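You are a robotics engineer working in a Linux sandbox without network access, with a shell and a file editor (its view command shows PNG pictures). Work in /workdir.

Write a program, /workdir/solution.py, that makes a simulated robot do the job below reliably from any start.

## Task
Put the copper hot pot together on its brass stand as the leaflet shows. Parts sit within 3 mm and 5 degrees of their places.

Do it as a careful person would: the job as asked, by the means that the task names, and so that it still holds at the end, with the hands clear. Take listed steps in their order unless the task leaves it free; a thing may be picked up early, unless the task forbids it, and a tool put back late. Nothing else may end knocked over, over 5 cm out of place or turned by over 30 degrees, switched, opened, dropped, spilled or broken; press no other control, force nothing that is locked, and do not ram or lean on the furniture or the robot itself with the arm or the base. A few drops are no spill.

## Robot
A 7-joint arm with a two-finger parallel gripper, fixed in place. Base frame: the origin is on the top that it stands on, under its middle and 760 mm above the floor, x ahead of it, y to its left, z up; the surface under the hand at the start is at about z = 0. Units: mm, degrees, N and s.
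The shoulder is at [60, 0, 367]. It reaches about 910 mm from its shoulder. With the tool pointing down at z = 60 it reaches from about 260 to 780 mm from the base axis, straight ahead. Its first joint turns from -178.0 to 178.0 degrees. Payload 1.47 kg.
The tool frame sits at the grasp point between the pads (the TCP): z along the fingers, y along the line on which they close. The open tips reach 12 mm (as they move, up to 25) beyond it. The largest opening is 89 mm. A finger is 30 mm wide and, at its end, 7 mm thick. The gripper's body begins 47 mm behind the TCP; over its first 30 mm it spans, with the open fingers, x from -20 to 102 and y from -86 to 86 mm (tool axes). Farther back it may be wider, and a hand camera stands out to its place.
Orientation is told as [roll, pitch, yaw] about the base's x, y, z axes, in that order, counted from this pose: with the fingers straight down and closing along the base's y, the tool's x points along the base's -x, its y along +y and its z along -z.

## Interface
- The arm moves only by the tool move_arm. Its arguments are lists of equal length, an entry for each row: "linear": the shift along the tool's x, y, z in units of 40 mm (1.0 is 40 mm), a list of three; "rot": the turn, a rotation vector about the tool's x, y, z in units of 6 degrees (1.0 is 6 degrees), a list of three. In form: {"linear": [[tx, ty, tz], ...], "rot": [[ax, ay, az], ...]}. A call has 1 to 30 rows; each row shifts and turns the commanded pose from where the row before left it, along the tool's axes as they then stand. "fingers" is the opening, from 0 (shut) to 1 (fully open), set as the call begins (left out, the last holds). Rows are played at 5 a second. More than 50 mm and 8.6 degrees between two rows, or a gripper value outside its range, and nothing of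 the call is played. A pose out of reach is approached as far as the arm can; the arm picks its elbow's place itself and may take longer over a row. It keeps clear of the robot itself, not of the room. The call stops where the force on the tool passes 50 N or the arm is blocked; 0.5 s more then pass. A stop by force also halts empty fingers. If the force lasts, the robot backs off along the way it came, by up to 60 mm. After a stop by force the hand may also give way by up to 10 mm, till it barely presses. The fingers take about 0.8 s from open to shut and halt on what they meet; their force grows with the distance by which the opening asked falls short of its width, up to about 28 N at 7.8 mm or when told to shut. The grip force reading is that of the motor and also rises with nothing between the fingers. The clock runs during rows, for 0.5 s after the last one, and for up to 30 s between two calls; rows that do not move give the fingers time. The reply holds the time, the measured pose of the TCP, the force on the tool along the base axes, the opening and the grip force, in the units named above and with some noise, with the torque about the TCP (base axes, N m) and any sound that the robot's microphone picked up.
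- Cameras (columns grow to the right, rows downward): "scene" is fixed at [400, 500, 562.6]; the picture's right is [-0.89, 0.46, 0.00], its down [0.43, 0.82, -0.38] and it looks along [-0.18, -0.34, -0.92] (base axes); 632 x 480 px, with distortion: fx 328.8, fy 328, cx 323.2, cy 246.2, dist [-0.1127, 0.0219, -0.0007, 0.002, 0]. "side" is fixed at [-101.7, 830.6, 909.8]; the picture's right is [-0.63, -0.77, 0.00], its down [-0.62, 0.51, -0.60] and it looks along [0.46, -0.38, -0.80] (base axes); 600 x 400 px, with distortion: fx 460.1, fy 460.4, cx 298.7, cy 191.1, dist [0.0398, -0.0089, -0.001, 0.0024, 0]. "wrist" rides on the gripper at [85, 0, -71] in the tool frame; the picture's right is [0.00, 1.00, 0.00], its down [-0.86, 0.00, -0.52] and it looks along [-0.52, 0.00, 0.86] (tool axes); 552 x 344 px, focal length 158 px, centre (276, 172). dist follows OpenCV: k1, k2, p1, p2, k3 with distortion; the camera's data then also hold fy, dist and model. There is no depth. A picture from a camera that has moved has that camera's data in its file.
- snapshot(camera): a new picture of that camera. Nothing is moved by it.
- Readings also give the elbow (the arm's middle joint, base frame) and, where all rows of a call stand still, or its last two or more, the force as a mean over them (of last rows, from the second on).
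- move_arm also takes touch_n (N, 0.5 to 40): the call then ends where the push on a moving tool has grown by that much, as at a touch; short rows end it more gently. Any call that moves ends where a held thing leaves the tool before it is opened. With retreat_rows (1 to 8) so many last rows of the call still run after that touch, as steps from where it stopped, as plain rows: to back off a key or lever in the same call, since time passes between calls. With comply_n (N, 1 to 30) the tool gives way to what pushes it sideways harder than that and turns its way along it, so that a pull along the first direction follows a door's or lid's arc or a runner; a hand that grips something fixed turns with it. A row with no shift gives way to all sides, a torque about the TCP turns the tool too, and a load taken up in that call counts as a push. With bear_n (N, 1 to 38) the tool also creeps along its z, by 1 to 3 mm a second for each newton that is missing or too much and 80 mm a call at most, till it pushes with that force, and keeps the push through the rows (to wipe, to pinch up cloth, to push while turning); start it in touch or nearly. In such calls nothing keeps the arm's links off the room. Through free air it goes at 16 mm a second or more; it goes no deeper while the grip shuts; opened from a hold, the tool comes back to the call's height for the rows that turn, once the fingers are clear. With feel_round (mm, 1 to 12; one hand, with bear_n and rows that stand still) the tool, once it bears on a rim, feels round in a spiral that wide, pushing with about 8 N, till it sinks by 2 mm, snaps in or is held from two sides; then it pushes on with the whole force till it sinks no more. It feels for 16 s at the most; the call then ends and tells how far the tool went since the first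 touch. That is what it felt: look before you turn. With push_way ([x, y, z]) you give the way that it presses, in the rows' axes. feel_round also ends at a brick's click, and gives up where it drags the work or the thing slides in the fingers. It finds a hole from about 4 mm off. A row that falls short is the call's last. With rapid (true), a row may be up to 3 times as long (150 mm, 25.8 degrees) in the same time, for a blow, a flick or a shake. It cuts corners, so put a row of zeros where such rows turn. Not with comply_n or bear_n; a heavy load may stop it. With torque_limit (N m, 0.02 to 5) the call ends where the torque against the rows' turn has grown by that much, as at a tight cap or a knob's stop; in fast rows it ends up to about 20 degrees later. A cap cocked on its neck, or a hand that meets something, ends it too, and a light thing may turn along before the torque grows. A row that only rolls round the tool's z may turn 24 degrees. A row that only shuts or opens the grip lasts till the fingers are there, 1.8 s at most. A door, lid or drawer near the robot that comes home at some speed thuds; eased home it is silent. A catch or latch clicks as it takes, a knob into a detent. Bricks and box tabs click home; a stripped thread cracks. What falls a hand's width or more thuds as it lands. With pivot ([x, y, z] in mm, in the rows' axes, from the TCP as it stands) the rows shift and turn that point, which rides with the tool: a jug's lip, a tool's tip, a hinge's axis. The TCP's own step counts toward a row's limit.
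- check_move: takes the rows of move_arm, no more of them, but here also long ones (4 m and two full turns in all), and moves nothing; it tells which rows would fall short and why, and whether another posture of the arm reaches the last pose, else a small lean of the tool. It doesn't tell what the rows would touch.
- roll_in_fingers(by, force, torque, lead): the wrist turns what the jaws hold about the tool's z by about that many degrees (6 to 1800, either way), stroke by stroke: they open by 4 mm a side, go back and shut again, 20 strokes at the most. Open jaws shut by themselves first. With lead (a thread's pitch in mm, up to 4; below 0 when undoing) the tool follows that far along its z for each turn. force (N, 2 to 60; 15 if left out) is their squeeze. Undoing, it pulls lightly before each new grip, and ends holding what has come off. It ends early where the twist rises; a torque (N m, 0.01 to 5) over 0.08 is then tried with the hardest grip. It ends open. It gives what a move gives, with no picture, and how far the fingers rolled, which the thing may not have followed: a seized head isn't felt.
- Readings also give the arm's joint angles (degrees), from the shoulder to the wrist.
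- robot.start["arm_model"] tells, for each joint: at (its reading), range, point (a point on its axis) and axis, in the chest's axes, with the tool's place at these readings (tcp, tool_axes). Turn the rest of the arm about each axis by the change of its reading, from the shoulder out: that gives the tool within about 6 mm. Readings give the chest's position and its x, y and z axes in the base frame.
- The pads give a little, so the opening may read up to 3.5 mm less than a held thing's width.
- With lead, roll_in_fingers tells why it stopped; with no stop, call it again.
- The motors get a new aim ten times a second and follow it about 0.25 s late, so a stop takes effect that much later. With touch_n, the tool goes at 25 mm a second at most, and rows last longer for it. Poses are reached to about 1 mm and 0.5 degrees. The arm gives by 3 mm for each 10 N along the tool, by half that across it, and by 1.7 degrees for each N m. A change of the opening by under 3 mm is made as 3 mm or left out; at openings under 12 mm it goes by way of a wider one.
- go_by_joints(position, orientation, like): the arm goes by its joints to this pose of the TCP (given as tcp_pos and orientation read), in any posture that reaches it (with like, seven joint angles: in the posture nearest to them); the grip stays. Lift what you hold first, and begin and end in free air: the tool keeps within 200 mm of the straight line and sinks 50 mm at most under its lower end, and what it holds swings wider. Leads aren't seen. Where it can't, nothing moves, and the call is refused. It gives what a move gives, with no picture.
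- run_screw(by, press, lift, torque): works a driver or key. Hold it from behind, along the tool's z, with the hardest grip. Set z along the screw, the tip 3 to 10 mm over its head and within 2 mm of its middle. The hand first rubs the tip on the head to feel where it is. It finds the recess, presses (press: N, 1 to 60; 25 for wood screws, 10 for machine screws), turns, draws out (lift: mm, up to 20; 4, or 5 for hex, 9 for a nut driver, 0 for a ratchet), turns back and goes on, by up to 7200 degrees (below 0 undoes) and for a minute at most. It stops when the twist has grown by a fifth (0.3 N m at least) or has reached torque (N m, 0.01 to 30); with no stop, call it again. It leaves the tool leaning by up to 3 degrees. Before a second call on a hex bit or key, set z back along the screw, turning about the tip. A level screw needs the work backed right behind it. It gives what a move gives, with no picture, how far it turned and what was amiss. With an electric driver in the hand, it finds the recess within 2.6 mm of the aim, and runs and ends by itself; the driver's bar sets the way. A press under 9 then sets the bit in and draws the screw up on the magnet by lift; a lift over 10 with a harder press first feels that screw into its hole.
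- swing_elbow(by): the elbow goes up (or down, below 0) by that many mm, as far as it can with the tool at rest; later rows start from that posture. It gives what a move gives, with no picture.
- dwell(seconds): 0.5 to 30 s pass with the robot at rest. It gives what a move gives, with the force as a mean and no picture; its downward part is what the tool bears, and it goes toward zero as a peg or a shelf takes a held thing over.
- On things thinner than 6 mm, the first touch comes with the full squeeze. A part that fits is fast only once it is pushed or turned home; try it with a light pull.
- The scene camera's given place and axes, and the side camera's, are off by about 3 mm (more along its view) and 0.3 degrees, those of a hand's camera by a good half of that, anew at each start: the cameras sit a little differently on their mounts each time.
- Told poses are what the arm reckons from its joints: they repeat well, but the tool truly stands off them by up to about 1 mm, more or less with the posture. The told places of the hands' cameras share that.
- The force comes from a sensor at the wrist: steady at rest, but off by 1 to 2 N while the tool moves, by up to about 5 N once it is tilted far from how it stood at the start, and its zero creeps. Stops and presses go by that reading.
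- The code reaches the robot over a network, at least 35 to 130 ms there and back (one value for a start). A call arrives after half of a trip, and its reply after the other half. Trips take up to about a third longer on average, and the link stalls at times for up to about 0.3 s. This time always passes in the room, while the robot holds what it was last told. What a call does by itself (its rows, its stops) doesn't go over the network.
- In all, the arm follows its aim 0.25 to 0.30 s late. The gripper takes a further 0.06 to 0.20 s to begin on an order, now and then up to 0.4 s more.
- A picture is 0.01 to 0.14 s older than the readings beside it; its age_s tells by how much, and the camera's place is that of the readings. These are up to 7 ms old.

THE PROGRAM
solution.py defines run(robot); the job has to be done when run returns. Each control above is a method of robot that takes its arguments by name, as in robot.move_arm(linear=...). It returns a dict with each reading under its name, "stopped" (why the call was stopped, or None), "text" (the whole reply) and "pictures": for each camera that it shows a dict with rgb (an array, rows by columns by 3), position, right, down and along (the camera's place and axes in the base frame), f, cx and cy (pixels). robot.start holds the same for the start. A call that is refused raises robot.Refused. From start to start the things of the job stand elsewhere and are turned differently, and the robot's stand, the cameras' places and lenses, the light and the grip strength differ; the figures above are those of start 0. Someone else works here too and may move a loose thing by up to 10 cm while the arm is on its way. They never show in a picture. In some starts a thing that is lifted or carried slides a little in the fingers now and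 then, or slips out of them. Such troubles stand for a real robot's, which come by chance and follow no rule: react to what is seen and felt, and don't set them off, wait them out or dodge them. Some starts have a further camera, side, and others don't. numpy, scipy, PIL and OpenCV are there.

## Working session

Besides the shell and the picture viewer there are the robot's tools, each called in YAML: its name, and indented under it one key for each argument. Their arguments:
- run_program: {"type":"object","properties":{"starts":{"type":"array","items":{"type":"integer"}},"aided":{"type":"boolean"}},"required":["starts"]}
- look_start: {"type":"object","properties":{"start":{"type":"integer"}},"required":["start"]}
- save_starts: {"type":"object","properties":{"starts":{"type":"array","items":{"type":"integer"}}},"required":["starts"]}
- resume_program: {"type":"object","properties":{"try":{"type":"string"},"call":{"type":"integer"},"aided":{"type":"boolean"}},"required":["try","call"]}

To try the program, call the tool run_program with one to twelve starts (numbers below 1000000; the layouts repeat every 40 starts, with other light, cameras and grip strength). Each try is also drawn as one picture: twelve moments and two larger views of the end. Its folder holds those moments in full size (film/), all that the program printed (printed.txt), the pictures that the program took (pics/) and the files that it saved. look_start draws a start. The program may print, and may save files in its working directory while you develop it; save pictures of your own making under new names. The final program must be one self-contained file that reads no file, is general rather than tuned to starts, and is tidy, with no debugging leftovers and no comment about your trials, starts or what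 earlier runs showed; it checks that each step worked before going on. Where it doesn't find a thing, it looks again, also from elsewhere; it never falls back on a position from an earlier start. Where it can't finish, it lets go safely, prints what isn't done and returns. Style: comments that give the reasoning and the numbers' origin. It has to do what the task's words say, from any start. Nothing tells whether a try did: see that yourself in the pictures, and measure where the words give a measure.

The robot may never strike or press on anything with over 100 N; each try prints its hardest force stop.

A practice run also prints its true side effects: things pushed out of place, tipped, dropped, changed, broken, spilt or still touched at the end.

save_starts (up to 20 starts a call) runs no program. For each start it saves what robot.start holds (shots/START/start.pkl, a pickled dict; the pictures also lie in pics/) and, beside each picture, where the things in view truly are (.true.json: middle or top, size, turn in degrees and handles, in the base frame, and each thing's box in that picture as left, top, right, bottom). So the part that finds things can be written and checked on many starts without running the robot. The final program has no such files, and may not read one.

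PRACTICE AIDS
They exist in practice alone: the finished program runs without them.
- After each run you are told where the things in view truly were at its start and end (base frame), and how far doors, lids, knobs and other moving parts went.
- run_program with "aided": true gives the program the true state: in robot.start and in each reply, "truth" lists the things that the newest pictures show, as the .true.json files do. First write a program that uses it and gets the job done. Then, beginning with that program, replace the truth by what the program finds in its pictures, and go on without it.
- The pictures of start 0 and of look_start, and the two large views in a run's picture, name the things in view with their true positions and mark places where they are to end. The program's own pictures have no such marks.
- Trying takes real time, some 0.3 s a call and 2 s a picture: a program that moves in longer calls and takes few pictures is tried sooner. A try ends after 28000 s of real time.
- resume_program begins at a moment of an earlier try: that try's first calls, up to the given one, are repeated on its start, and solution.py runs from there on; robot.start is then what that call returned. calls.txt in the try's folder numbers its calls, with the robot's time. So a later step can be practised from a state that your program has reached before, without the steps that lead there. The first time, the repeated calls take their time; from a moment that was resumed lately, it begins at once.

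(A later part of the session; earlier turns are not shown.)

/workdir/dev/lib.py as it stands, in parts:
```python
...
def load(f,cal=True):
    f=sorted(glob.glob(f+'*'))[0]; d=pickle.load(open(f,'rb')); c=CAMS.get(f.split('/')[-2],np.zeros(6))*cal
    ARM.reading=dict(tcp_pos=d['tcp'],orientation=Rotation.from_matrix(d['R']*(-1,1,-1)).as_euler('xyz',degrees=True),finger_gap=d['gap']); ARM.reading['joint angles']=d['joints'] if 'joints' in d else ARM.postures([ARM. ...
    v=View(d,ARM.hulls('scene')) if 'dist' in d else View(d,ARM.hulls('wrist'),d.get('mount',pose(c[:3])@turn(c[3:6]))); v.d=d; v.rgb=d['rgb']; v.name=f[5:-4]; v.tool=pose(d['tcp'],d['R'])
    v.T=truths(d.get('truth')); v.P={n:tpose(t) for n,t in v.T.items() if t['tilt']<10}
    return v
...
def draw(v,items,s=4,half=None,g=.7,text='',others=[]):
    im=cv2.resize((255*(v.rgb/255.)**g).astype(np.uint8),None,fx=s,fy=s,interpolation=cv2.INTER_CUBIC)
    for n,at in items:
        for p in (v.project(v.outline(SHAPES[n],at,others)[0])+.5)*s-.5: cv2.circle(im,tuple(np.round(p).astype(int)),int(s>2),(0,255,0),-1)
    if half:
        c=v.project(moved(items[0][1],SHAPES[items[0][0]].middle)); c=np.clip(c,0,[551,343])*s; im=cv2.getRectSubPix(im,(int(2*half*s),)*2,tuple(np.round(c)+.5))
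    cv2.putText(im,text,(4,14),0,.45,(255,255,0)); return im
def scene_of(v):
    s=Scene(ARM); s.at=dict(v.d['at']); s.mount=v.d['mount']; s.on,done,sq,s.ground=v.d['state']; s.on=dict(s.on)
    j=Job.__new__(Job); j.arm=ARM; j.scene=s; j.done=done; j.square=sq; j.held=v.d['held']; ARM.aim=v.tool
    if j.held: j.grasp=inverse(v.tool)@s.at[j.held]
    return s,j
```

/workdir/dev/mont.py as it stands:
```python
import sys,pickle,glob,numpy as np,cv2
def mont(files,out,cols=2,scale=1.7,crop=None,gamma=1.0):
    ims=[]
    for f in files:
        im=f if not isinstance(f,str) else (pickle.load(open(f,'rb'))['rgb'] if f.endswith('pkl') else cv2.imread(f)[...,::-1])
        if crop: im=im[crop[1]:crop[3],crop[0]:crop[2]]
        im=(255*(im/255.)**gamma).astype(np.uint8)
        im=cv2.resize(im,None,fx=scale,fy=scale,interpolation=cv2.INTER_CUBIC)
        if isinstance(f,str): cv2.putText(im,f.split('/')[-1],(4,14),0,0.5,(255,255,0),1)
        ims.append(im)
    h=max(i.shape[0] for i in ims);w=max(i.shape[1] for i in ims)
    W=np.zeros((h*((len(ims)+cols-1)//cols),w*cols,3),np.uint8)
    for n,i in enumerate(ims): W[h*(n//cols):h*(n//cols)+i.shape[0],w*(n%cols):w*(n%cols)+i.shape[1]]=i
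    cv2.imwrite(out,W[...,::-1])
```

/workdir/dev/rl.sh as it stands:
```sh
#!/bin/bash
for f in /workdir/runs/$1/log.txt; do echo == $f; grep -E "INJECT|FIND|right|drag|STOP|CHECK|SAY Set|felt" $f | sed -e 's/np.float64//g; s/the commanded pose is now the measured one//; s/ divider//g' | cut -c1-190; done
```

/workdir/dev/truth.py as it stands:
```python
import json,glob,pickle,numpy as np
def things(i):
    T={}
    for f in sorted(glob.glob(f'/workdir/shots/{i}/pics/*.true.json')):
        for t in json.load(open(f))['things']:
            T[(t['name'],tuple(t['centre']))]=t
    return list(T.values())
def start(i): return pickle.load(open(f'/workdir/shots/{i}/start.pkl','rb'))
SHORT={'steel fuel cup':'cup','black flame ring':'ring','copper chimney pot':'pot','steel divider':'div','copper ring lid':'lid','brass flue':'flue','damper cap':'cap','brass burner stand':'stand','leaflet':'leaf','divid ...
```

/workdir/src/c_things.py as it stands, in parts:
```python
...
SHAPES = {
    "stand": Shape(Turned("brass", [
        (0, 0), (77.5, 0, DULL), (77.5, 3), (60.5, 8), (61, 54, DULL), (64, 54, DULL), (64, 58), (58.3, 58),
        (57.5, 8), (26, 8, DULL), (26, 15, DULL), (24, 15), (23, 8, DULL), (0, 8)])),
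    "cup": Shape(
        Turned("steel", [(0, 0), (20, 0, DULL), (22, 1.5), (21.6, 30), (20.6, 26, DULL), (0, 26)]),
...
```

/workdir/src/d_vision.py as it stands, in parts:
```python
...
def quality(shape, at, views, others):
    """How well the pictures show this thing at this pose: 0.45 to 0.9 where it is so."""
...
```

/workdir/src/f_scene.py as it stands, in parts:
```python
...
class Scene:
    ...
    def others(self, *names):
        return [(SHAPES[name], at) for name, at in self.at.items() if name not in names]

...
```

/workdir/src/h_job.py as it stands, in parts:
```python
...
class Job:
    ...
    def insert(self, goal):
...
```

```bash
cd /workdir; dev/rl.sh '026*' | grep -v "left the tool.$" | grep -v "CHECK .* True"
```

```text
== /workdir/runs/026_start30/log.txt
[012 t89 c39] INJECT cup 9 12 [515.8, -471.3, 59.4]
[016 t122 c51] FIND cup [ 558.5 -529.     0. ] yaw 2.2 tilt 0.0 true-bel [ 0.  -0.5 -0.5] tilt 0 yaw 51 cpu 3
[024 t179 c81] STOP stopped in row 6: the held thing left the tool;  [495.1, -429.8, 122.3] [0.0, 0.1, 0.3]
[028 t209 c94] FIND cup [ 434.3 -453.2   29.4] yaw 0.5 tilt 180.0 true-bel [ 0.7 -1.2 -0.1] tilt 180 yaw -161 cpu 12
[028 t209 c94] right cup inf False
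[028 t209 c94] drag cup -20.2 ((15.0), array([ 88.6, -15.6,   0. ]))
[032 t277 c111] FIND cup [ 523.4 -470.    29.3] yaw 0.5 tilt 180.0 true-bel [ 0.6  0.  -0.2] tilt 180 yaw -161 cpu 1
[032 t277 c111] right cup inf False
[032 t277 c111] drag cup -51.8 ((0.0), array([77.9, 45. ,  0. ]))
[036 t348 c128] FIND cup [ 598.8 -427.7   29. ] yaw 0.5 tilt 180.0 true-bel [-0.6 -0.2 -0.5] tilt 180 yaw -161 cpu 1
[036 t348 c128] right cup inf False
[036 t348 c128] drag cup -51.7 ((0.0), array([-54. , -64.3,   0. ]))
[040 t414 c143] FIND cup [ 546.  -492.6   29.3] yaw 0.5 tilt 180.0 true-bel [-0.  -0.6 -0.2] tilt 180 yaw -161 cpu 1
[040 t414 c143] right cup inf False
[040 t414 c143] drag cup -51.8 ((0.0), array([45. , 77.9,  0. ]))
[044 t484 c159] FIND cup [ 591.6 -414.8   29. ] yaw 0.5 tilt 180.0 true-bel [-0.7 -0.5 -0.5] tilt 180 yaw -161 cpu 1
[044 t484 c159] right cup inf False
[044 t484 c159] drag cup -51.8 ((0.0), array([-45. , -77.9,   0. ]))
[048 t554 c174] FIND cup [ 548.3 -491.6   29. ] yaw 0.5 tilt 180.0 true-bel [-0.6 -0.7 -0.5] tilt 180 yaw -161 cpu 1
[048 t554 c174] drag ring -21.4 ((45.0), array([45.1, 16.4,  0. ]))
[052 t606 c195] FIND ring [ 578.4 -666.     0. ] yaw 1.6 tilt 0.0 true-bel [ 0.1  0.4 -0. ] tilt 0 yaw -102 cpu 9
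[052 t606 c195] drag ring -22.1 ((45.0), array([12.3, 33.8,  0. ]))
[056 t662 c214] FIND ring [ 589.2 -634.4   -0.2] yaw 1.6 tilt 0.0 true-bel [-0.4  0.2 -0.2] tilt 0 yaw -103 cpu 8
[060 t699 c231] INJECT ring 6 11 [544.2, -489.0, 86.5]
[064 t734 c245] FIND ring [ 544.4 -549.     0. ] yaw 1.5 tilt 0.0 true-bel [-0.  -0.6 -0. ] tilt 0 yaw -104 cpu 9
[069 t776 c263] SAY Setback with the ring: the ring meets nothing to rest on.
[073 t817 c281] FIND ring [ 303.6 -399.     0.4] yaw 45.0 tilt 0.0 true-bel [-0.1 -0.4  0.4] tilt 0 yaw -67 cpu 11
[078 t860 c297] SAY Setback with the ring: the ring meets nothing to rest on.
[082 t899 c313] FIND ring [ 305.7 -401.1    0.1] yaw 45.0 tilt 0.0 true-bel [-0.1 -0.3  0.1] tilt 0 yaw -67 cpu 10
[087 t943 c330] SAY Setback with the ring: the ring meets nothing to rest on.
[091 t980 c346] FIND ring [ 305.1 -399.7    0.3] yaw 45.0 tilt 0.0 true-bel [-0.9 -0.7  0.3] tilt 0 yaw -68 cpu 10
[096 t1025 c363] SAY Setback with the ring: the ring meets nothing to rest on.
[100 t1062 c379] FIND ring [ 304.7 -400.     0.2] yaw 45.0 tilt 0.0 true-bel [-0.1 -0.3  0.2] tilt 0 yaw -73 cpu 10
[105 t1104 c394] SAY Setback with the ring: the ring meets nothing to rest on.
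[109 t1141 c413] INJECT pot 5 14 [422.1, -437.9, 167.4]
[113 t1172 c424] FIND pot [ 403.3 -493.7    0. ] yaw 88.9 tilt 0.0 true-bel [-0.7  0.3 -0. ] tilt 0 yaw 89 cpu 8
[124 t1258 c459] INJECT lid 11 19 [431.8, -277.0, 237.6]
[128 t1289 c470] FIND lid [ 428.1 -252.6   64.1] yaw 36.8 tilt 56.4 true-bel [-0.7 -0.4  0.4] tilt 56 yaw 37 cpu 89
[128 t1289 c470] right lid 9.8 ((19.0), (38.0), [[-62.0, 16.0, -81.0], [-1.0, -76.0, -1.0]], '[ 290.1 -235.1    0. ] yaw -105.0 tilt 0.0')
[133 t1378 c494] FIND lid [ 290.1 -235.1    0. ] yaw -105.0 tilt 0.0 true-bel [-0.5  1.5 -0.5] tilt 0 yaw -106 cpu 0
== /workdir/runs/026_start32/log.txt
[012 t85 c40] INJECT cup 5 21 [659.0, -76.1, 112.6]
[016 t118 c54] FIND cup [664.4 -85.2   0. ] yaw 9.6 tilt 0.1 true-bel [ 1.  -0.  -0.5] tilt 0 yaw 49 cpu 3
[027 t189 c92] INJECT ring 9 13 [460.1, 41.3, 99.4]
[031 t219 c103] FIND ring [461.5  77.8  33.4] yaw 173.7 tilt 91.7 true-bel [0.9 0.2 0.1] tilt 91 yaw -5 cpu 84
[031 t219 c103] right ring inf False
[031 t219 c103] drag ring 1.7 ((0.0), array([-15.6,  -9. ,   0. ]))
[035 t288 c118] FIND ring [461.6  77.4  32.3] yaw 179.9 tilt 89.9 true-bel [ 1.1  1.  -0.7] tilt 90 yaw 0 cpu 86
[035 t288 c118] right ring inf False
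[035 t288 c118] drag ring -0.2 ((0.0), array([15.6, -9. ,  0. ]))
[039 t355 c134] FIND ring [470.6  71.1  33.5] yaw 178.8 tilt 89.9 true-bel [-0.9 -1.7 -1.5] tilt 83 yaw -1 cpu 92
[039 t355 c134] right ring inf False
[039 t355 c134] drag ring -2.0 ((0.0), array([-24.,   0.,   0.]))
[043 t421 c149] FIND ring [460.3  77.6  32.8] yaw 174.7 tilt 93.7 true-bel [ 0.4  0.4 -0.8] tilt 93 yaw -2 cpu 103
[043 t421 c149] right ring inf False
[043 t421 c149] drag ring 4.3 ((15.0), array([-16.9,  -6.2,   0. ]))
[047 t487 c164] FIND ring [451.2  74.   33.4] yaw 176.4 tilt 93.7 true-bel [ 0.7 -1.7 -1.3] tilt 89 yaw 1 cpu 97
[047 t487 c164] right ring inf False
[047 t487 c164] drag ring 1.9 ((0.0), array([-15.6,  -9. ,   0. ]))
[051 t553 c179] FIND ring [454.1  77.2  33.7] yaw -174.6 tilt 93.9 true-bel [ 1.6  0.3 -0.9] tilt 93 yaw 9 cpu 87
[051 t553 c179] right ring inf False
[051 t553 c179] drag ring 3.3 ((15.0), array([16.9, -6.2,  0. ]))
[055 t620 c195] FIND ring [463.6  76.4  33.9] yaw -179.4 tilt 93.9 true-bel [-1.7  1.5  0.2] tilt 93 yaw 3 cpu 93
[055 t620 c195] right ring inf False
[055 t620 c195] drag ring 2.3 ((0.0), array([-16.9,  -6.2,   0. ]))
[059 t686 c210] FIND ring [451.9  76.3  33.7] yaw -177.0 tilt 93.9 true-bel [ 0.9 -0.3 -1. ] tilt 93 yaw 9 cpu 12
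[063 t724 c224] INJECT pot 8 14 [476.5, 5.4, 166.3]
[067 t754 c235] FIND pot [504.1 -14.6  37.7] yaw -67.6 tilt 42.7 true-bel [ 0.5  0.1 -1.2] tilt 42 yaw 113 cpu 130
[067 t754 c235] right pot 1.4 ((21.0), (22.0), [[14.0, 57.0, 41.0], [-6.0, -22.0, 0.0]], '[ 410.  -114.9    0. ] yaw -15.0 tilt 0.0')
[075 t846 c264] FIND pot [ 411.7 -115.2   -0.4] yaw -15.7 tilt 0.0 true-bel [ 0.9  0.1 -0.4] tilt 0 yaw 165 cpu 8
[086 t932 c300] INJECT lid 7 21 [316.1, 85.9, 190.0]
[090 t961 c313] FIND lid [266.5 100.7   0. ] yaw -64.3 tilt 0.0 true-bel [-0.4  0.8 -0.5] tilt 0 yaw -63 cpu 4
[101 t1041 c349] INJECT flue 12 24 [409.7, 161.8, 160.5]
[135 t1343 c444] FIND flue [409.9 162.1   0. ] yaw -30.5 tilt 0.0 true-bel [-508.9    2.6  759.1] tilt 180 yaw 100 cpu 152
[135 t1343 c444] SAY Setback with the flue: the flue is nowhere to be seen.
[169 t1654 c539] FIND flue [409.9 162.1   0. ] yaw -30.5 tilt 0.0 true-bel [-510.2    4.3  758.2] tilt 180 yaw 100 cpu 151
[169 t1654 c539] SAY Setback with the flue: the flue is nowhere to be seen.
[203 t1961 c634] FIND flue [409.9 162.1   0. ] yaw -30.5 tilt 0.0 true-bel [-508.9    3.5  759.1] tilt 180 yaw 100 cpu 147
[203 t1961 c634] SAY Setback with the flue: the flue is nowhere to be seen.
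[237 t2271 c729] FIND flue [409.9 162.1   0. ] yaw -30.5 tilt 0.0 true-bel [-506.3    2.1  760.9] tilt 180 yaw 100 cpu 145
[237 t2271 c729] SAY Setback with the flue: the flue is nowhere to be seen.
[271 t2584 c824] FIND flue [409.9 162.1   0. ] yaw -30.5 tilt 0.0 true-bel [-510.2    1.7  758.2] tilt 180 yaw 100 cpu 148
[271 t2584 c824] SAY Setback with the flue: the flue is nowhere to be seen.
[305 t2880 c919] FIND flue [409.9 162.1   0. ] yaw -30.5 tilt 0.0 true-bel [-504.9    5.2  761.8] tilt 180 yaw 100 cpu 123
[305 t2880 c919] SAY Setback with the flue: the flue is nowhere to be seen.
[339 t3175 c1014] FIND flue [409.9 162.1   0. ] yaw -30.5 tilt 0.0 true-bel [-508.9    5.2  759.1] tilt 180 yaw 100 cpu 119
[339 t3175 c1014] SAY Setback with the flue: the flue is nowhere to be seen.
== /workdir/runs/026_start33/log.txt
[012 t74 c39] INJECT cup 6 12 [549.7, 29.5, 118.4]
[026 t196 c85] FIND cup [811.  -49.   29.5] yaw 0.4 tilt 180.0 true-bel [ 0.1 -1.5  0. ] tilt 180 yaw -74 cpu 75
[026 t196 c85] right cup inf False
[026 t196 c85] drag cup -43.7 ((15.0), array([-36.4,  21. ,   0. ]))
[030 t265 c100] FIND cup [776.2 -27.6  29.7] yaw 0.4 tilt 180.0 true-bel [-1.2  0.5  0.2] tilt 180 yaw -75 cpu 2
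[030 t265 c100] right cup inf False
[030 t265 c100] drag cup -46.6 ((15.0), array([-88.6, -15.6,   0. ]))
[034 t337 c117] FIND cup [689.4 -42.2  29.9] yaw 0.4 tilt 180.0 true-bel [-1.1  0.9  0.4] tilt 180 yaw -75 cpu 1
[034 t337 c117] right cup inf False
[034 t337 c117] drag cup -51.8 ((0.0), array([-77.9, -45. ,   0. ]))
[038 t406 c134] FIND cup [614.9 -87.2  29.7] yaw 0.4 tilt 180.0 true-bel [-0.7  0.6  0.2] tilt 180 yaw -74 cpu 3
[038 t406 c134] right cup inf False
[038 t406 c134] drag cup -51.8 ((0.0), array([-45. , -77.9,   0. ]))
[042 t476 c151] FIND cup [ 572.6 -163.9   29.9] yaw 0.4 tilt 180.0 true-bel [-1.   0.1  0.4] tilt 180 yaw -74 cpu 3
[042 t476 c151] right cup inf False
[042 t476 c151] drag cup -51.8 ((0.0), array([-68.9,  57.9,   0. ]))
[046 t546 c167] FIND cup [ 506.3 -108.9   29.9] yaw 0.4 tilt 180.0 true-bel [-1.4  0.7  0.4] tilt 180 yaw -74 cpu 3
[046 t546 c167] right cup inf False
[046 t546 c167] drag cup -51.8 ((0.0), array([ 84.6, -30.8,   0. ]))
[050 t616 c185] FIND cup [ 591.2 -139.3   29.9] yaw 0.4 tilt 180.0 true-bel [-0.9  0.9  0.4] tilt 180 yaw -74 cpu 3
[050 t616 c185] right cup inf False
[050 t616 c185] drag cup -51.8 ((0.0), array([-88.6,  15.6,   0. ]))
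[054 t685 c201] FIND cup [ 505.3 -124.4   29.7] yaw 0.4 tilt 180.0 true-bel [-1.   0.9  0.2] tilt 180 yaw -74 cpu 3
[058 t710 c215] INJECT ring 6 18 [615.6, -83.2, 45.4]
[062 t741 c228] FIND ring [659.1 -42.    0. ] yaw 1.7 tilt 0.0 true-bel [-0.7  0.9 -0. ] tilt 0 yaw -126 cpu 11
[067 t782 c244] SAY Setback with the ring: the ring meets nothing to rest on.
[071 t816 c260] FIND ring [604.9 -99.6   0.7] yaw -15.0 tilt 0.0 true-bel [-1.   0.3  0.7] tilt 0 yaw -142 cpu 9
[076 t853 c275] SAY Setback with the ring: the ring meets nothing to rest on.
[080 t888 c292] FIND ring [606.2 -99.9   1. ] yaw -15.0 tilt 0.0 true-bel [-1.4  0.4  1. ] tilt 0 yaw -143 cpu 9
[085 t926 c308] SAY Setback with the ring: the ring meets nothing to rest on.
[089 t961 c325] FIND ring [606.1 -99.9   0.8] yaw -15.0 tilt 0.0 true-bel [-0.5  1.   0.8] tilt 0 yaw -143 cpu 10
[094 t1000 c341] SAY Setback with the ring: the ring meets nothing to rest on.
[098 t1034 c357] FIND ring [605.2 -99.3   0.8] yaw -15.0 tilt 0.0 true-bel [-1.   0.8  0.8] tilt 0 yaw -143 cpu 9
[103 t1074 c374] SAY Setback with the ring: the ring meets nothing to rest on.
[107 t1108 c391] FIND ring [ 605.6 -100.1    0.9] yaw -15.0 tilt 0.0 true-bel [-0.4  0.4  0.9] tilt 0 yaw -143 cpu 9
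[112 t1146 c407] SAY Setback with the ring: the ring meets nothing to rest on.
[116 t1180 c423] FIND ring [ 605.4 -100.2    0.9] yaw -15.0 tilt 0.0 true-bel [-0.4  0.2  0.9] tilt 0 yaw -143 cpu 9
[121 t1217 c438] SAY Setback with the ring: the ring meets nothing to rest on.
[125 t1250 c457] INJECT pot 10 19 [601.2, -29.2, 172.4]
[129 t1281 c468] FIND pot [631.9 -69.1   5.3] yaw -66.1 tilt 0.0 true-bel [-1.5 -1.5 -2.6] tilt 9 yaw -66 cpu 22
[142 t1398 c512] INJECT lid 6 24 [379.3, 148.4, 127.9]
[146 t1427 c523] FIND lid [374.3 150.7   1.7] yaw -12.3 tilt 0.2 true-bel [-1.3  0.2  1.2] tilt 0 yaw 168 cpu 3
[157 t1509 c561] INJECT flue 6 24 [436.8, 204.3, 61.4]
[161 t1540 c572] FIND flue [454.2 222.1   0. ] yaw 1.6 tilt 0.0 true-bel [-1.4 -0.5  0. ] tilt 0 yaw -126 cpu 4
== /workdir/runs/026_start34/log.txt
[012 t78 c39] INJECT cup 5 16 [632.8, 3.9, 84.6]
[016 t112 c53] FIND cup [678.6  -3.8   0. ] yaw 2.7 tilt 0.0 true-bel [-1.  -0.1 -0.5] tilt 0 yaw 76 cpu 3
[026 t180 c85] SAY Setback with the ring: the ring isn't between the fingers.
[030 t212 c100] FIND ring [779.7 -73.3   0. ] yaw 2.4 tilt 0.0 true-bel [-0.1 -0.4  0. ] tilt 0 yaw -155 cpu 11
[034 t245 c114] INJECT ring 6 18 [637.0, -8.6, 65.4]
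[038 t280 c128] FIND ring [678.9 -28.7   0. ] yaw 2.0 tilt 0.0 true-bel [-1.1  0.2  0. ] tilt 0 yaw -148 cpu 9
[049 t356 c164] INJECT pot 7 19 [607.0, -86.7, 156.3]
[053 t387 c175] FIND pot [ 621.2 -107.     0. ] yaw 70.1 tilt 0.0 true-bel [-0.2  0.2  0. ] tilt 0 yaw 70 cpu 6
[064 t466 c210] INJECT lid 7 22 [389.9, 134.1, 186.1]
[068 t498 c221] FIND lid [379.8 145.4   0.4] yaw -166.5 tilt 0.3 true-bel [-0.6  0.6 -0.1] tilt 0 yaw 102 cpu 3
[081 t596 c264] INJECT flue 4 21 [454.2, 218.1, 83.7]
[085 t627 c275] FIND flue [462.  256.3   0. ] yaw 1.2 tilt 0.0 true-bel [-0.9  0.6 -0. ] tilt 0 yaw -91 cpu 3
== /workdir/runs/026_start36/log.txt
[012 t75 c39] INJECT cup 11 19 [619.6, -0.6, 93.0]
[016 t107 c52] FIND cup [659.7  -5.1  28. ] yaw -0.1 tilt 180.0 true-bel [ 1.   2.2 -8.5] tilt 90 yaw -137 cpu 59
[016 t107 c52] right cup inf False
[016 t107 c52] drag cup -49.7 ((0.0), array([-84.6, -30.8,   0. ]))
[016 t144 c56] SAY Setback with the cup: something was in the hand's way.
[020 t173 c69] FIND cup [664.4  -8.8  29.1] yaw -0.1 tilt 180.0 true-bel [-3.7 -0.2 -7.4] tilt 90 yaw -137 cpu 70
[020 t173 c69] right cup inf False
[020 t173 c69] drag cup -46.6 ((0.0), array([-84.6, -30.8,   0. ]))
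[020 t212 c73] SAY Setback with the cup: something was in the hand's way.
[024 t242 c87] FIND cup [670.8 -16.5  22.4] yaw -138.5 tilt 90.0 true-bel [ 0.9 -0.3  0.4] tilt 90 yaw -137 cpu 76
[024 t242 c87] right cup 41.7 ((15.0), (15.0), [[-30.0, 23.0, 77.0], [5.0, 0.0, -5.0]], '[604.3 -41.   22. ] yaw -93.5 tilt 90.0')
[032 t328 c114] FIND cup [604.5 -40.6  21.5] yaw -94.6 tilt 90.0 true-bel [ 0.4  1.  -0.5] tilt 90 yaw -94 cpu 6
[032 t328 c114] right cup 25.5 ((52.0), (38.0), [[1.0, -66.0, 0.0], [2.0, 59.0, 1.0]], '[379.8  19.9   0. ] yaw -90.0 tilt 0.0')
[036 t369 c128] SAY Setback with the cup: the cup isn't between the fingers.
[040 t402 c144] FIND cup [604.4 -40.2  21.6] yaw -94.0 tilt 90.0 true-bel [ 1.3 -0.3 -0.4] tilt 90 yaw -94 cpu 6
[040 t402 c144] right cup 25.5 ((52.0), (38.0), [[-0.0, -66.0, -0.0], [2.0, 59.0, 1.0]], '[379.8  19.9   0. ] yaw -90.0 tilt 0.0')
[044 t444 c158] SAY Setback with the cup: the cup isn't between the fingers.
[048 t475 c174] FIND cup [604.4 -40.6  21.6] yaw -94.3 tilt 90.0 true-bel [ 0.4  1.1 -0.4] tilt 90 yaw -94 cpu 6
[048 t475 c174] right cup 25.5 ((52.0), (38.0), [[0.0, -66.0, 0.0], [2.0, 59.0, 1.0]], '[379.8  19.9   0. ] yaw -90.0 tilt 0.0')
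[052 t512 c186] SAY Setback with the cup: the cup isn't between the fingers.
[056 t546 c202] FIND cup [604.5 -40.2  21.6] yaw -93.7 tilt 90.0 true-bel [ 1.1 -0.3 -0.4] tilt 90 yaw -94 cpu 5
[056 t546 c202] right cup 25.8 ((52.0), (38.0), [[-1.0, -66.0, -0.0], [2.0, 59.0, 1.0]], '[379.8  19.9   0. ] yaw -90.0 tilt 0.0')
[060 t587 c216] SAY Setback with the cup: the cup isn't between the fingers.
[064 t615 c234] INJECT ring 4 20 [755.3, 87.4, 67.6]
[068 t647 c248] FIND ring [798.4  80.2   0. ] yaw 2.3 tilt 0.0 true-bel [ 0.8  1.4 -0. ] tilt 0 yaw 143 cpu 9
[073 t686 c263] SAY Setback with the ring: the ring meets nothing to rest on.
[078 t722 c280] FIND ring [500.4 -10.4  -0.2] yaw -30.0 tilt 0.0 true-bel [ 1.5 -0.8 -0.1] tilt 0 yaw 108 cpu 11
[085 t776 c302] SAY Setback with the ring: the ring isn't seen in its place.
[089 t807 c315] FIND ring [650.6 -33.2  20. ] yaw -0.6 tilt 180.0 true-bel [ 1.6 -0.5 -0. ] tilt 180 yaw 73 cpu 11
[089 t807 c315] right ring inf False
[089 t807 c315] drag ring 1.0 ((30.0), array([ 6.3, 35.5,  0. ]))
[093 t884 c335] FIND ring [658.5   0.6  19.6] yaw -0.6 tilt 180.0 true-bel [ 1.5 -0.6 -0.4] tilt 180 yaw 73 cpu 10
[093 t884 c335] right ring inf False
[093 t884 c335] drag ring -24.9 ((0.0), array([68.9, 57.9,  0. ]))
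[097 t953 c352] FIND ring [715.5  52.1  20. ] yaw 0.3 tilt 180.0 true-bel [0.1 1.9 0. ] tilt 180 yaw 71 cpu 9
[097 t953 c352] right ring inf False
[097 t953 c352] drag ring -46.6 ((15.0), array([57.9, 68.9,  0. ]))
[101 t1023 c367] FIND ring [772.9 121.4  19.6] yaw 0.3 tilt 180.0 true-bel [ 1.1 -0.3 -0.4] tilt 180 yaw 71 cpu 8
[101 t1023 c367] right ring inf False
[101 t1023 c367] drag ring -46.6 ((15.0), array([-15.6,  88.6,   0. ]))
[105 t1095 c384] FIND ring [756.1 210.6  19.3] yaw 0.3 tilt 180.0 true-bel [ 1.1  0.1 -0.7] tilt 180 yaw 69 cpu 8
[105 t1095 c384] right ring 79.4 ((38.0), (67.0), [[54.0, 44.0, 75.0], [-59.0, 81.0, 154.0]], '[418.  356.7  24.7] yaw 41.0 tilt 75.0')
[113 t1199 c421] FIND ring [446.3 322.6  20. ] yaw -0.4 tilt 180.0 true-bel [ 0.7  0.6 -0. ] tilt 180 yaw 109 cpu 7
[117 t1232 c435] INJECT pot 10 16 [613.6, 91.7, 167.6]
[121 t1262 c446] FIND pot [658.   65.7  35.7] yaw -73.0 tilt 41.2 true-bel [ 0.7  0.6 -2.2] tilt 41 yaw 108 cpu 152
[121 t1262 c446] right pot 1.2 ((19.0), (23.0), [[14.0, 75.0, 29.0], [2.0, -21.0, -0.0]], '[439.8   4.9   0. ] yaw -30.0 tilt 0.0')
[129 t1354 c475] FIND pot [439.7   5.4   0.2] yaw -30.2 tilt 0.0 true-bel [1.9 0.1 0.2] tilt 0 yaw 150 cpu 9
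[140 t1444 c512] INJECT lid 12 20 [536.3, 134.1, 237.8]
[145 t1476 c524] FIND lid [519.5 140.   68.3] yaw -82.4 tilt 64.0 true-bel [ 1.3 -0.  -1.6] tilt 63 yaw 100 cpu 108
[145 t1476 c524] right lid 12.9 ((27.0), (38.0), [[-80.0, 19.0, -66.0], [3.0, -28.0, -1.0]], '[ 649.8 -145.1    0. ] yaw 120.0 tilt 0.0')
[153 t1584 c556] FIND lid [ 648.4 -143.5    1.3] yaw 119.5 tilt 0.0 true-bel [0.6 2.1 0.8] tilt 0 yaw -60 cpu 5
[164 t1664 c593] INJECT flue 9 17 [563.6, 168.7, 208.6]
[168 t1694 c604] FIND flue [517.9 244.2   0. ] yaw 0.3 tilt 0.0 true-bel [-0.6  1.6  0. ] tilt 0 yaw -89 cpu 3
```

```bash
cd /workdir; grep -E "^\[(016|020|024) " runs/026_start36/log.txt | cut -c1-150; grep -E "^\[(10[5-9]|11[0-3]) " runs/026_start36/log.txt | cut -c1-170;  grep -E "^\[(016|02[0-6]) " runs/026_start33/log.txt | cut -c1-150; cat dev/t7.py; cat dev/fv.py
```

```text
[016 t107 c52] search cup 0.05 [662.1  -8.1   0. ] yaw 0.2 tilt 0.0
[016 t107 c52] search cup 0.33 [670.5 -16.3  22. ] yaw -137.2 tilt 90.0
[016 t107 c52] search cup 0.43 [659.9  -5.3  29. ] yaw 0.1 tilt 180.0
[016 t107 c52] search cup 0 None
[016 t107 c52] search cup 0.43 [659.7  -5.1  28. ] yaw -0.1 tilt 180.0
[016 t107 c52] search cup 0.35 [670.5 -16.3  22.3] yaw -137.9 tilt 91.9
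[016 t107 c52] FIND cup [659.7  -5.1  28. ] yaw -0.1 tilt 180.0 true-bel [ 1.   2.2 -8.5] tilt 90 yaw -137 cpu 59
[016 t107 c52] right cup inf False
[016 t107 c52] drag cup -49.7 (np.float64(0.0), array([-84.6, -30.8,   0. ]))
[016 t144 c56] SAY Setback with the cup: something was in the hand's way.
[020 t173 c69] search cup 0.06 [657.1  -1.9   0. ] yaw -0.1 tilt 0.0
[020 t173 c69] search cup 0.1 [630.5  27.4  22. ] yaw 42.7 tilt 90.0
[020 t173 c69] search cup 0.31 [664.9  -8.8  29. ] yaw -0.2 tilt 180.0
[020 t173 c69] search cup 0.31 [664.4  -8.8  29.1] yaw -0.1 tilt 180.0
[020 t173 c69] search cup 0.32 [664.2  -8.6  30.5] yaw -0.1 tilt 180.0
[020 t173 c69] search cup 0.29 [670.3 -15.9  21.8] yaw -136.2 tilt 87.1
[020 t173 c69] FIND cup [664.4  -8.8  29.1] yaw -0.1 tilt 180.0 true-bel [-3.7 -0.2 -7.4] tilt 90 yaw -137 cpu 70
[020 t173 c69] right cup inf False
[020 t173 c69] drag cup -46.6 (np.float64(0.0), array([-84.6, -30.8,   0. ]))
[020 t212 c73] SAY Setback with the cup: something was in the hand's way.
[024 t242 c87] search cup 0.02 [663.9  -8.2   0. ] yaw -0.2 tilt 0.0
[024 t242 c87] search cup 0.39 [ 838.2 -303.8   22. ] yaw -75.0 tilt 90.0
[024 t242 c87] search cup 0.48 [742.  -85.5  29. ] yaw -0.0 tilt 180.0
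[024 t242 c87] search cup 0.31 [664.2  -8.1  29.9] yaw -0.1 tilt 180.0
[024 t242 c87] search cup 0.5 [670.8 -16.5  22.4] yaw -138.5 tilt 90.0
[024 t242 c87] search cup 0.25 [670.  -15.7  22.3] yaw -141.8 tilt 85.0
[024 t242 c87] FIND cup [670.8 -16.5  22.4] yaw -138.5 tilt 90.0 true-bel [ 0.9 -0.3  0.4] tilt 90 yaw -137 cpu 76
[024 t242 c87] right cup 41.7 (np.float64(15.0), np.float64(15.0), [[-30.0, 23.0, 77.0], [5.0, 0.0, -5.0]], '[604.3 -41.   22. ] yaw -93.5 tilt 90.0')
[105 t1095 c384] search ring 0.54 [755.5 211.2   0. ] yaw 1.0 tilt 0.0
[105 t1095 c384] search ring 0.11 [753.8 202.3  26. ] yaw -175.5 tilt 90.0
[105 t1095 c384] search ring 0.64 [756.  210.6  20. ] yaw 0.3 tilt 180.0
[105 t1095 c384] search ring 0.64 [756.1 210.6  19.3] yaw 0.3 tilt 180.0
[105 t1095 c384] FIND ring [756.1 210.6  19.3] yaw 0.3 tilt 180.0 true-bel [ 1.1  0.1 -0.7] tilt 180 yaw 69 cpu 8
[105 t1095 c384] right ring 79.4 (np.float64(38.0), np.float64(67.0), [[54.0, 44.0, 75.0], [-59.0, 81.0, 154.0]], '[418.  356.7  24.7] yaw 41.0 tilt 75.0')
[107 t1138 c389] refit ring True [0.75, 0.76] [0.2 0.2 0.1] [ 0. -0.  0.]
[109 t1148 c396] take ring True q 0.76 gap 51.2 [-0.8, -0.2, -0.6]
[109 t1148 c396]   grasp [ 0.6  0.2 12.4] true-bel [-0.4 -0.3 -0.4] tilt 180 yaw 69
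[109 t1164 c405] lower ring -0.4 [-0.6, 0.5, 0.0] True gap 51.2 off [-0.4 -0.2]
[113 t1199 c421] search ring 0.66 [447.1 323.    0. ] yaw 0.3 tilt 0.0
[113 t1199 c421] search ring 0.14 [437.9 329.8  26. ] yaw 46.4 tilt 90.0
[113 t1199 c421] search ring 0.79 [446.3 322.6  20. ] yaw -0.4 tilt 180.0
[113 t1199 c421] search ring 0.05 [415.7 359.3  24.2] yaw 41.9 tilt 75.0
[113 t1199 c421] FIND ring [446.3 322.6  20. ] yaw -0.4 tilt 180.0 true-bel [ 0.7  0.6 -0. ] tilt 180 yaw 109 cpu 7
[113 t1199 c421] SAY FAILED the ring isn't in its place after 8 tries
[113 t1199 c421] move pot 0.0 45.6 ('lean 0', [-21.0, 17.0], '[600.4 112.6  50. ] yaw -49.8 tilt 0.0')
[016 t106 c52] search cup 0.11 [317.4 242.8   0. ] yaw 0.0 tilt 0.0
[016 t106 c52] search cup 0 None
[016 t106 c52] search cup 0.1 [297.9 323.3  29. ] yaw 0.0 tilt 180.0
[016 t106 c52] search cup 0 None
[016 t106 c52] search cup 0 None
[016 t106 c52] search cup 0 None
[016 t106 c52] search cup 0 None
[022 t166 c75] search cup 0.03 [1177.7 -690.2    0. ] yaw -0.0 tilt 0.0
[022 t166 c75] search cup 0.06 [1190.2 -664.    22. ] yaw -41.9 tilt 90.0
[022 t166 c75] search cup 0.02 [1180.8 -694.3   29. ] yaw -0.0 tilt 180.0
[026 t196 c85] search cup 0.76 [811.  -49.   29.5] yaw 0.4 tilt 180.0
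[026 t196 c85] FIND cup [811.  -49.   29.5] yaw 0.4 tilt 180.0 true-bel [ 0.1 -1.5  0. ] tilt 180 yaw -74 cpu 75
[026 t196 c85] right cup inf False
[026 t196 c85] drag cup -43.7 (np.float64(15.0), array([-36.4,  21. ,   0. ]))
# offline test of the search for fallen parts: t7.py run key nviews
from lib import *
import re
ims=[]
for L in sorted(glob.glob(f'runs/{sys.argv[1]}/log.txt')):
    for m in re.finditer(r'\[(\d+) .*INJECT ([a-z ]+) \d',open(L).read()):
        n=m[2]
        if sys.argv[2] not in n: continue
        vs=[load(L[:-7]+f'v_{int(m[1])+k+1:03d}') for k in range(int(sys.argv[3]))]; v=vs[0]; s,j=scene_of(v)
        if n=='second divider' and s.at['first divider'][2,3]>70: s.at['first divider']=prev
        c=s.middle(n); print(L[5:-8],n,[(t['centre'],t['tilt'],t['yaw']) for k,t in v.T.items() if sys.argv[2] in k])
        for askew in False,True:
            t=time.time(); q,at=s.search_fallen(n,vs,c,askew); print('   ',round(q,2),moved(at,SHAPES[n].middle).round(),round(tilt(at)),round(heading(at[:,0])),round(time.time()-t),'s')
            if not askew or q>q0: prev=at
            q0=q
            if q>SURE: break
# views of each find, centred on the true place: fv.py run key
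from lib import *
import re
ims=[]
for L in sorted(glob.glob(f'runs/{sys.argv[1]}/log.txt')):
    for m in re.finditer(r'\[(\d+) .*INJECT ([a-z ]+) \d',open(L).read()):
        if sys.argv[2] not in m[2]: continue
        for k in 1,2:
            v=load(L[:-7]+f'v_{int(m[1])+k:03d}'); s,j=scene_of(v)
            t=min([t for n,t in v.T.items() if sys.argv[2] in n],key=lambda t:norm((t['centre']-s.middle(m[2]))[:2]))
            im=draw(v,[],4); im=cv2.getRectSubPix(im,(340,340),tuple(np.round(v.project(np.array(t['centre']))*4)+.5)); cv2.putText(im,f"{v.name[4:-5]} z{t['centre'][2]} t{t['tilt']}",(4,14),0,.45,(255,255,0)); ims.append(im)
mont(ims,'/tmp/m.png',4,1)
```

```bash
cd /workdir; cat > /tmp/v.py <<'EOF'
import sys; sys.path.insert(0,'/workdir/dev')
from lib import *
vs=[load(f'runs/026_start36/v_{k:03d}') for k in range(13,17)]; s,j=scene_of(vs[0])
a=load('runs/026_start36/v_025').d['at']['cup']; b=load('runs/026_start36/v_017').d['at']['cup']
ims=[]
for at in a,b:
    for v in vs: ims.append(draw(v,[('cup',at)],4,40,text=f"{quality(SHAPES['cup'],at,[v],s.others('cup')):.2f}"))
mont(ims,'/tmp/m.png',4,1)
EOF
python /tmp/v.py
```

```text
(no output)
```

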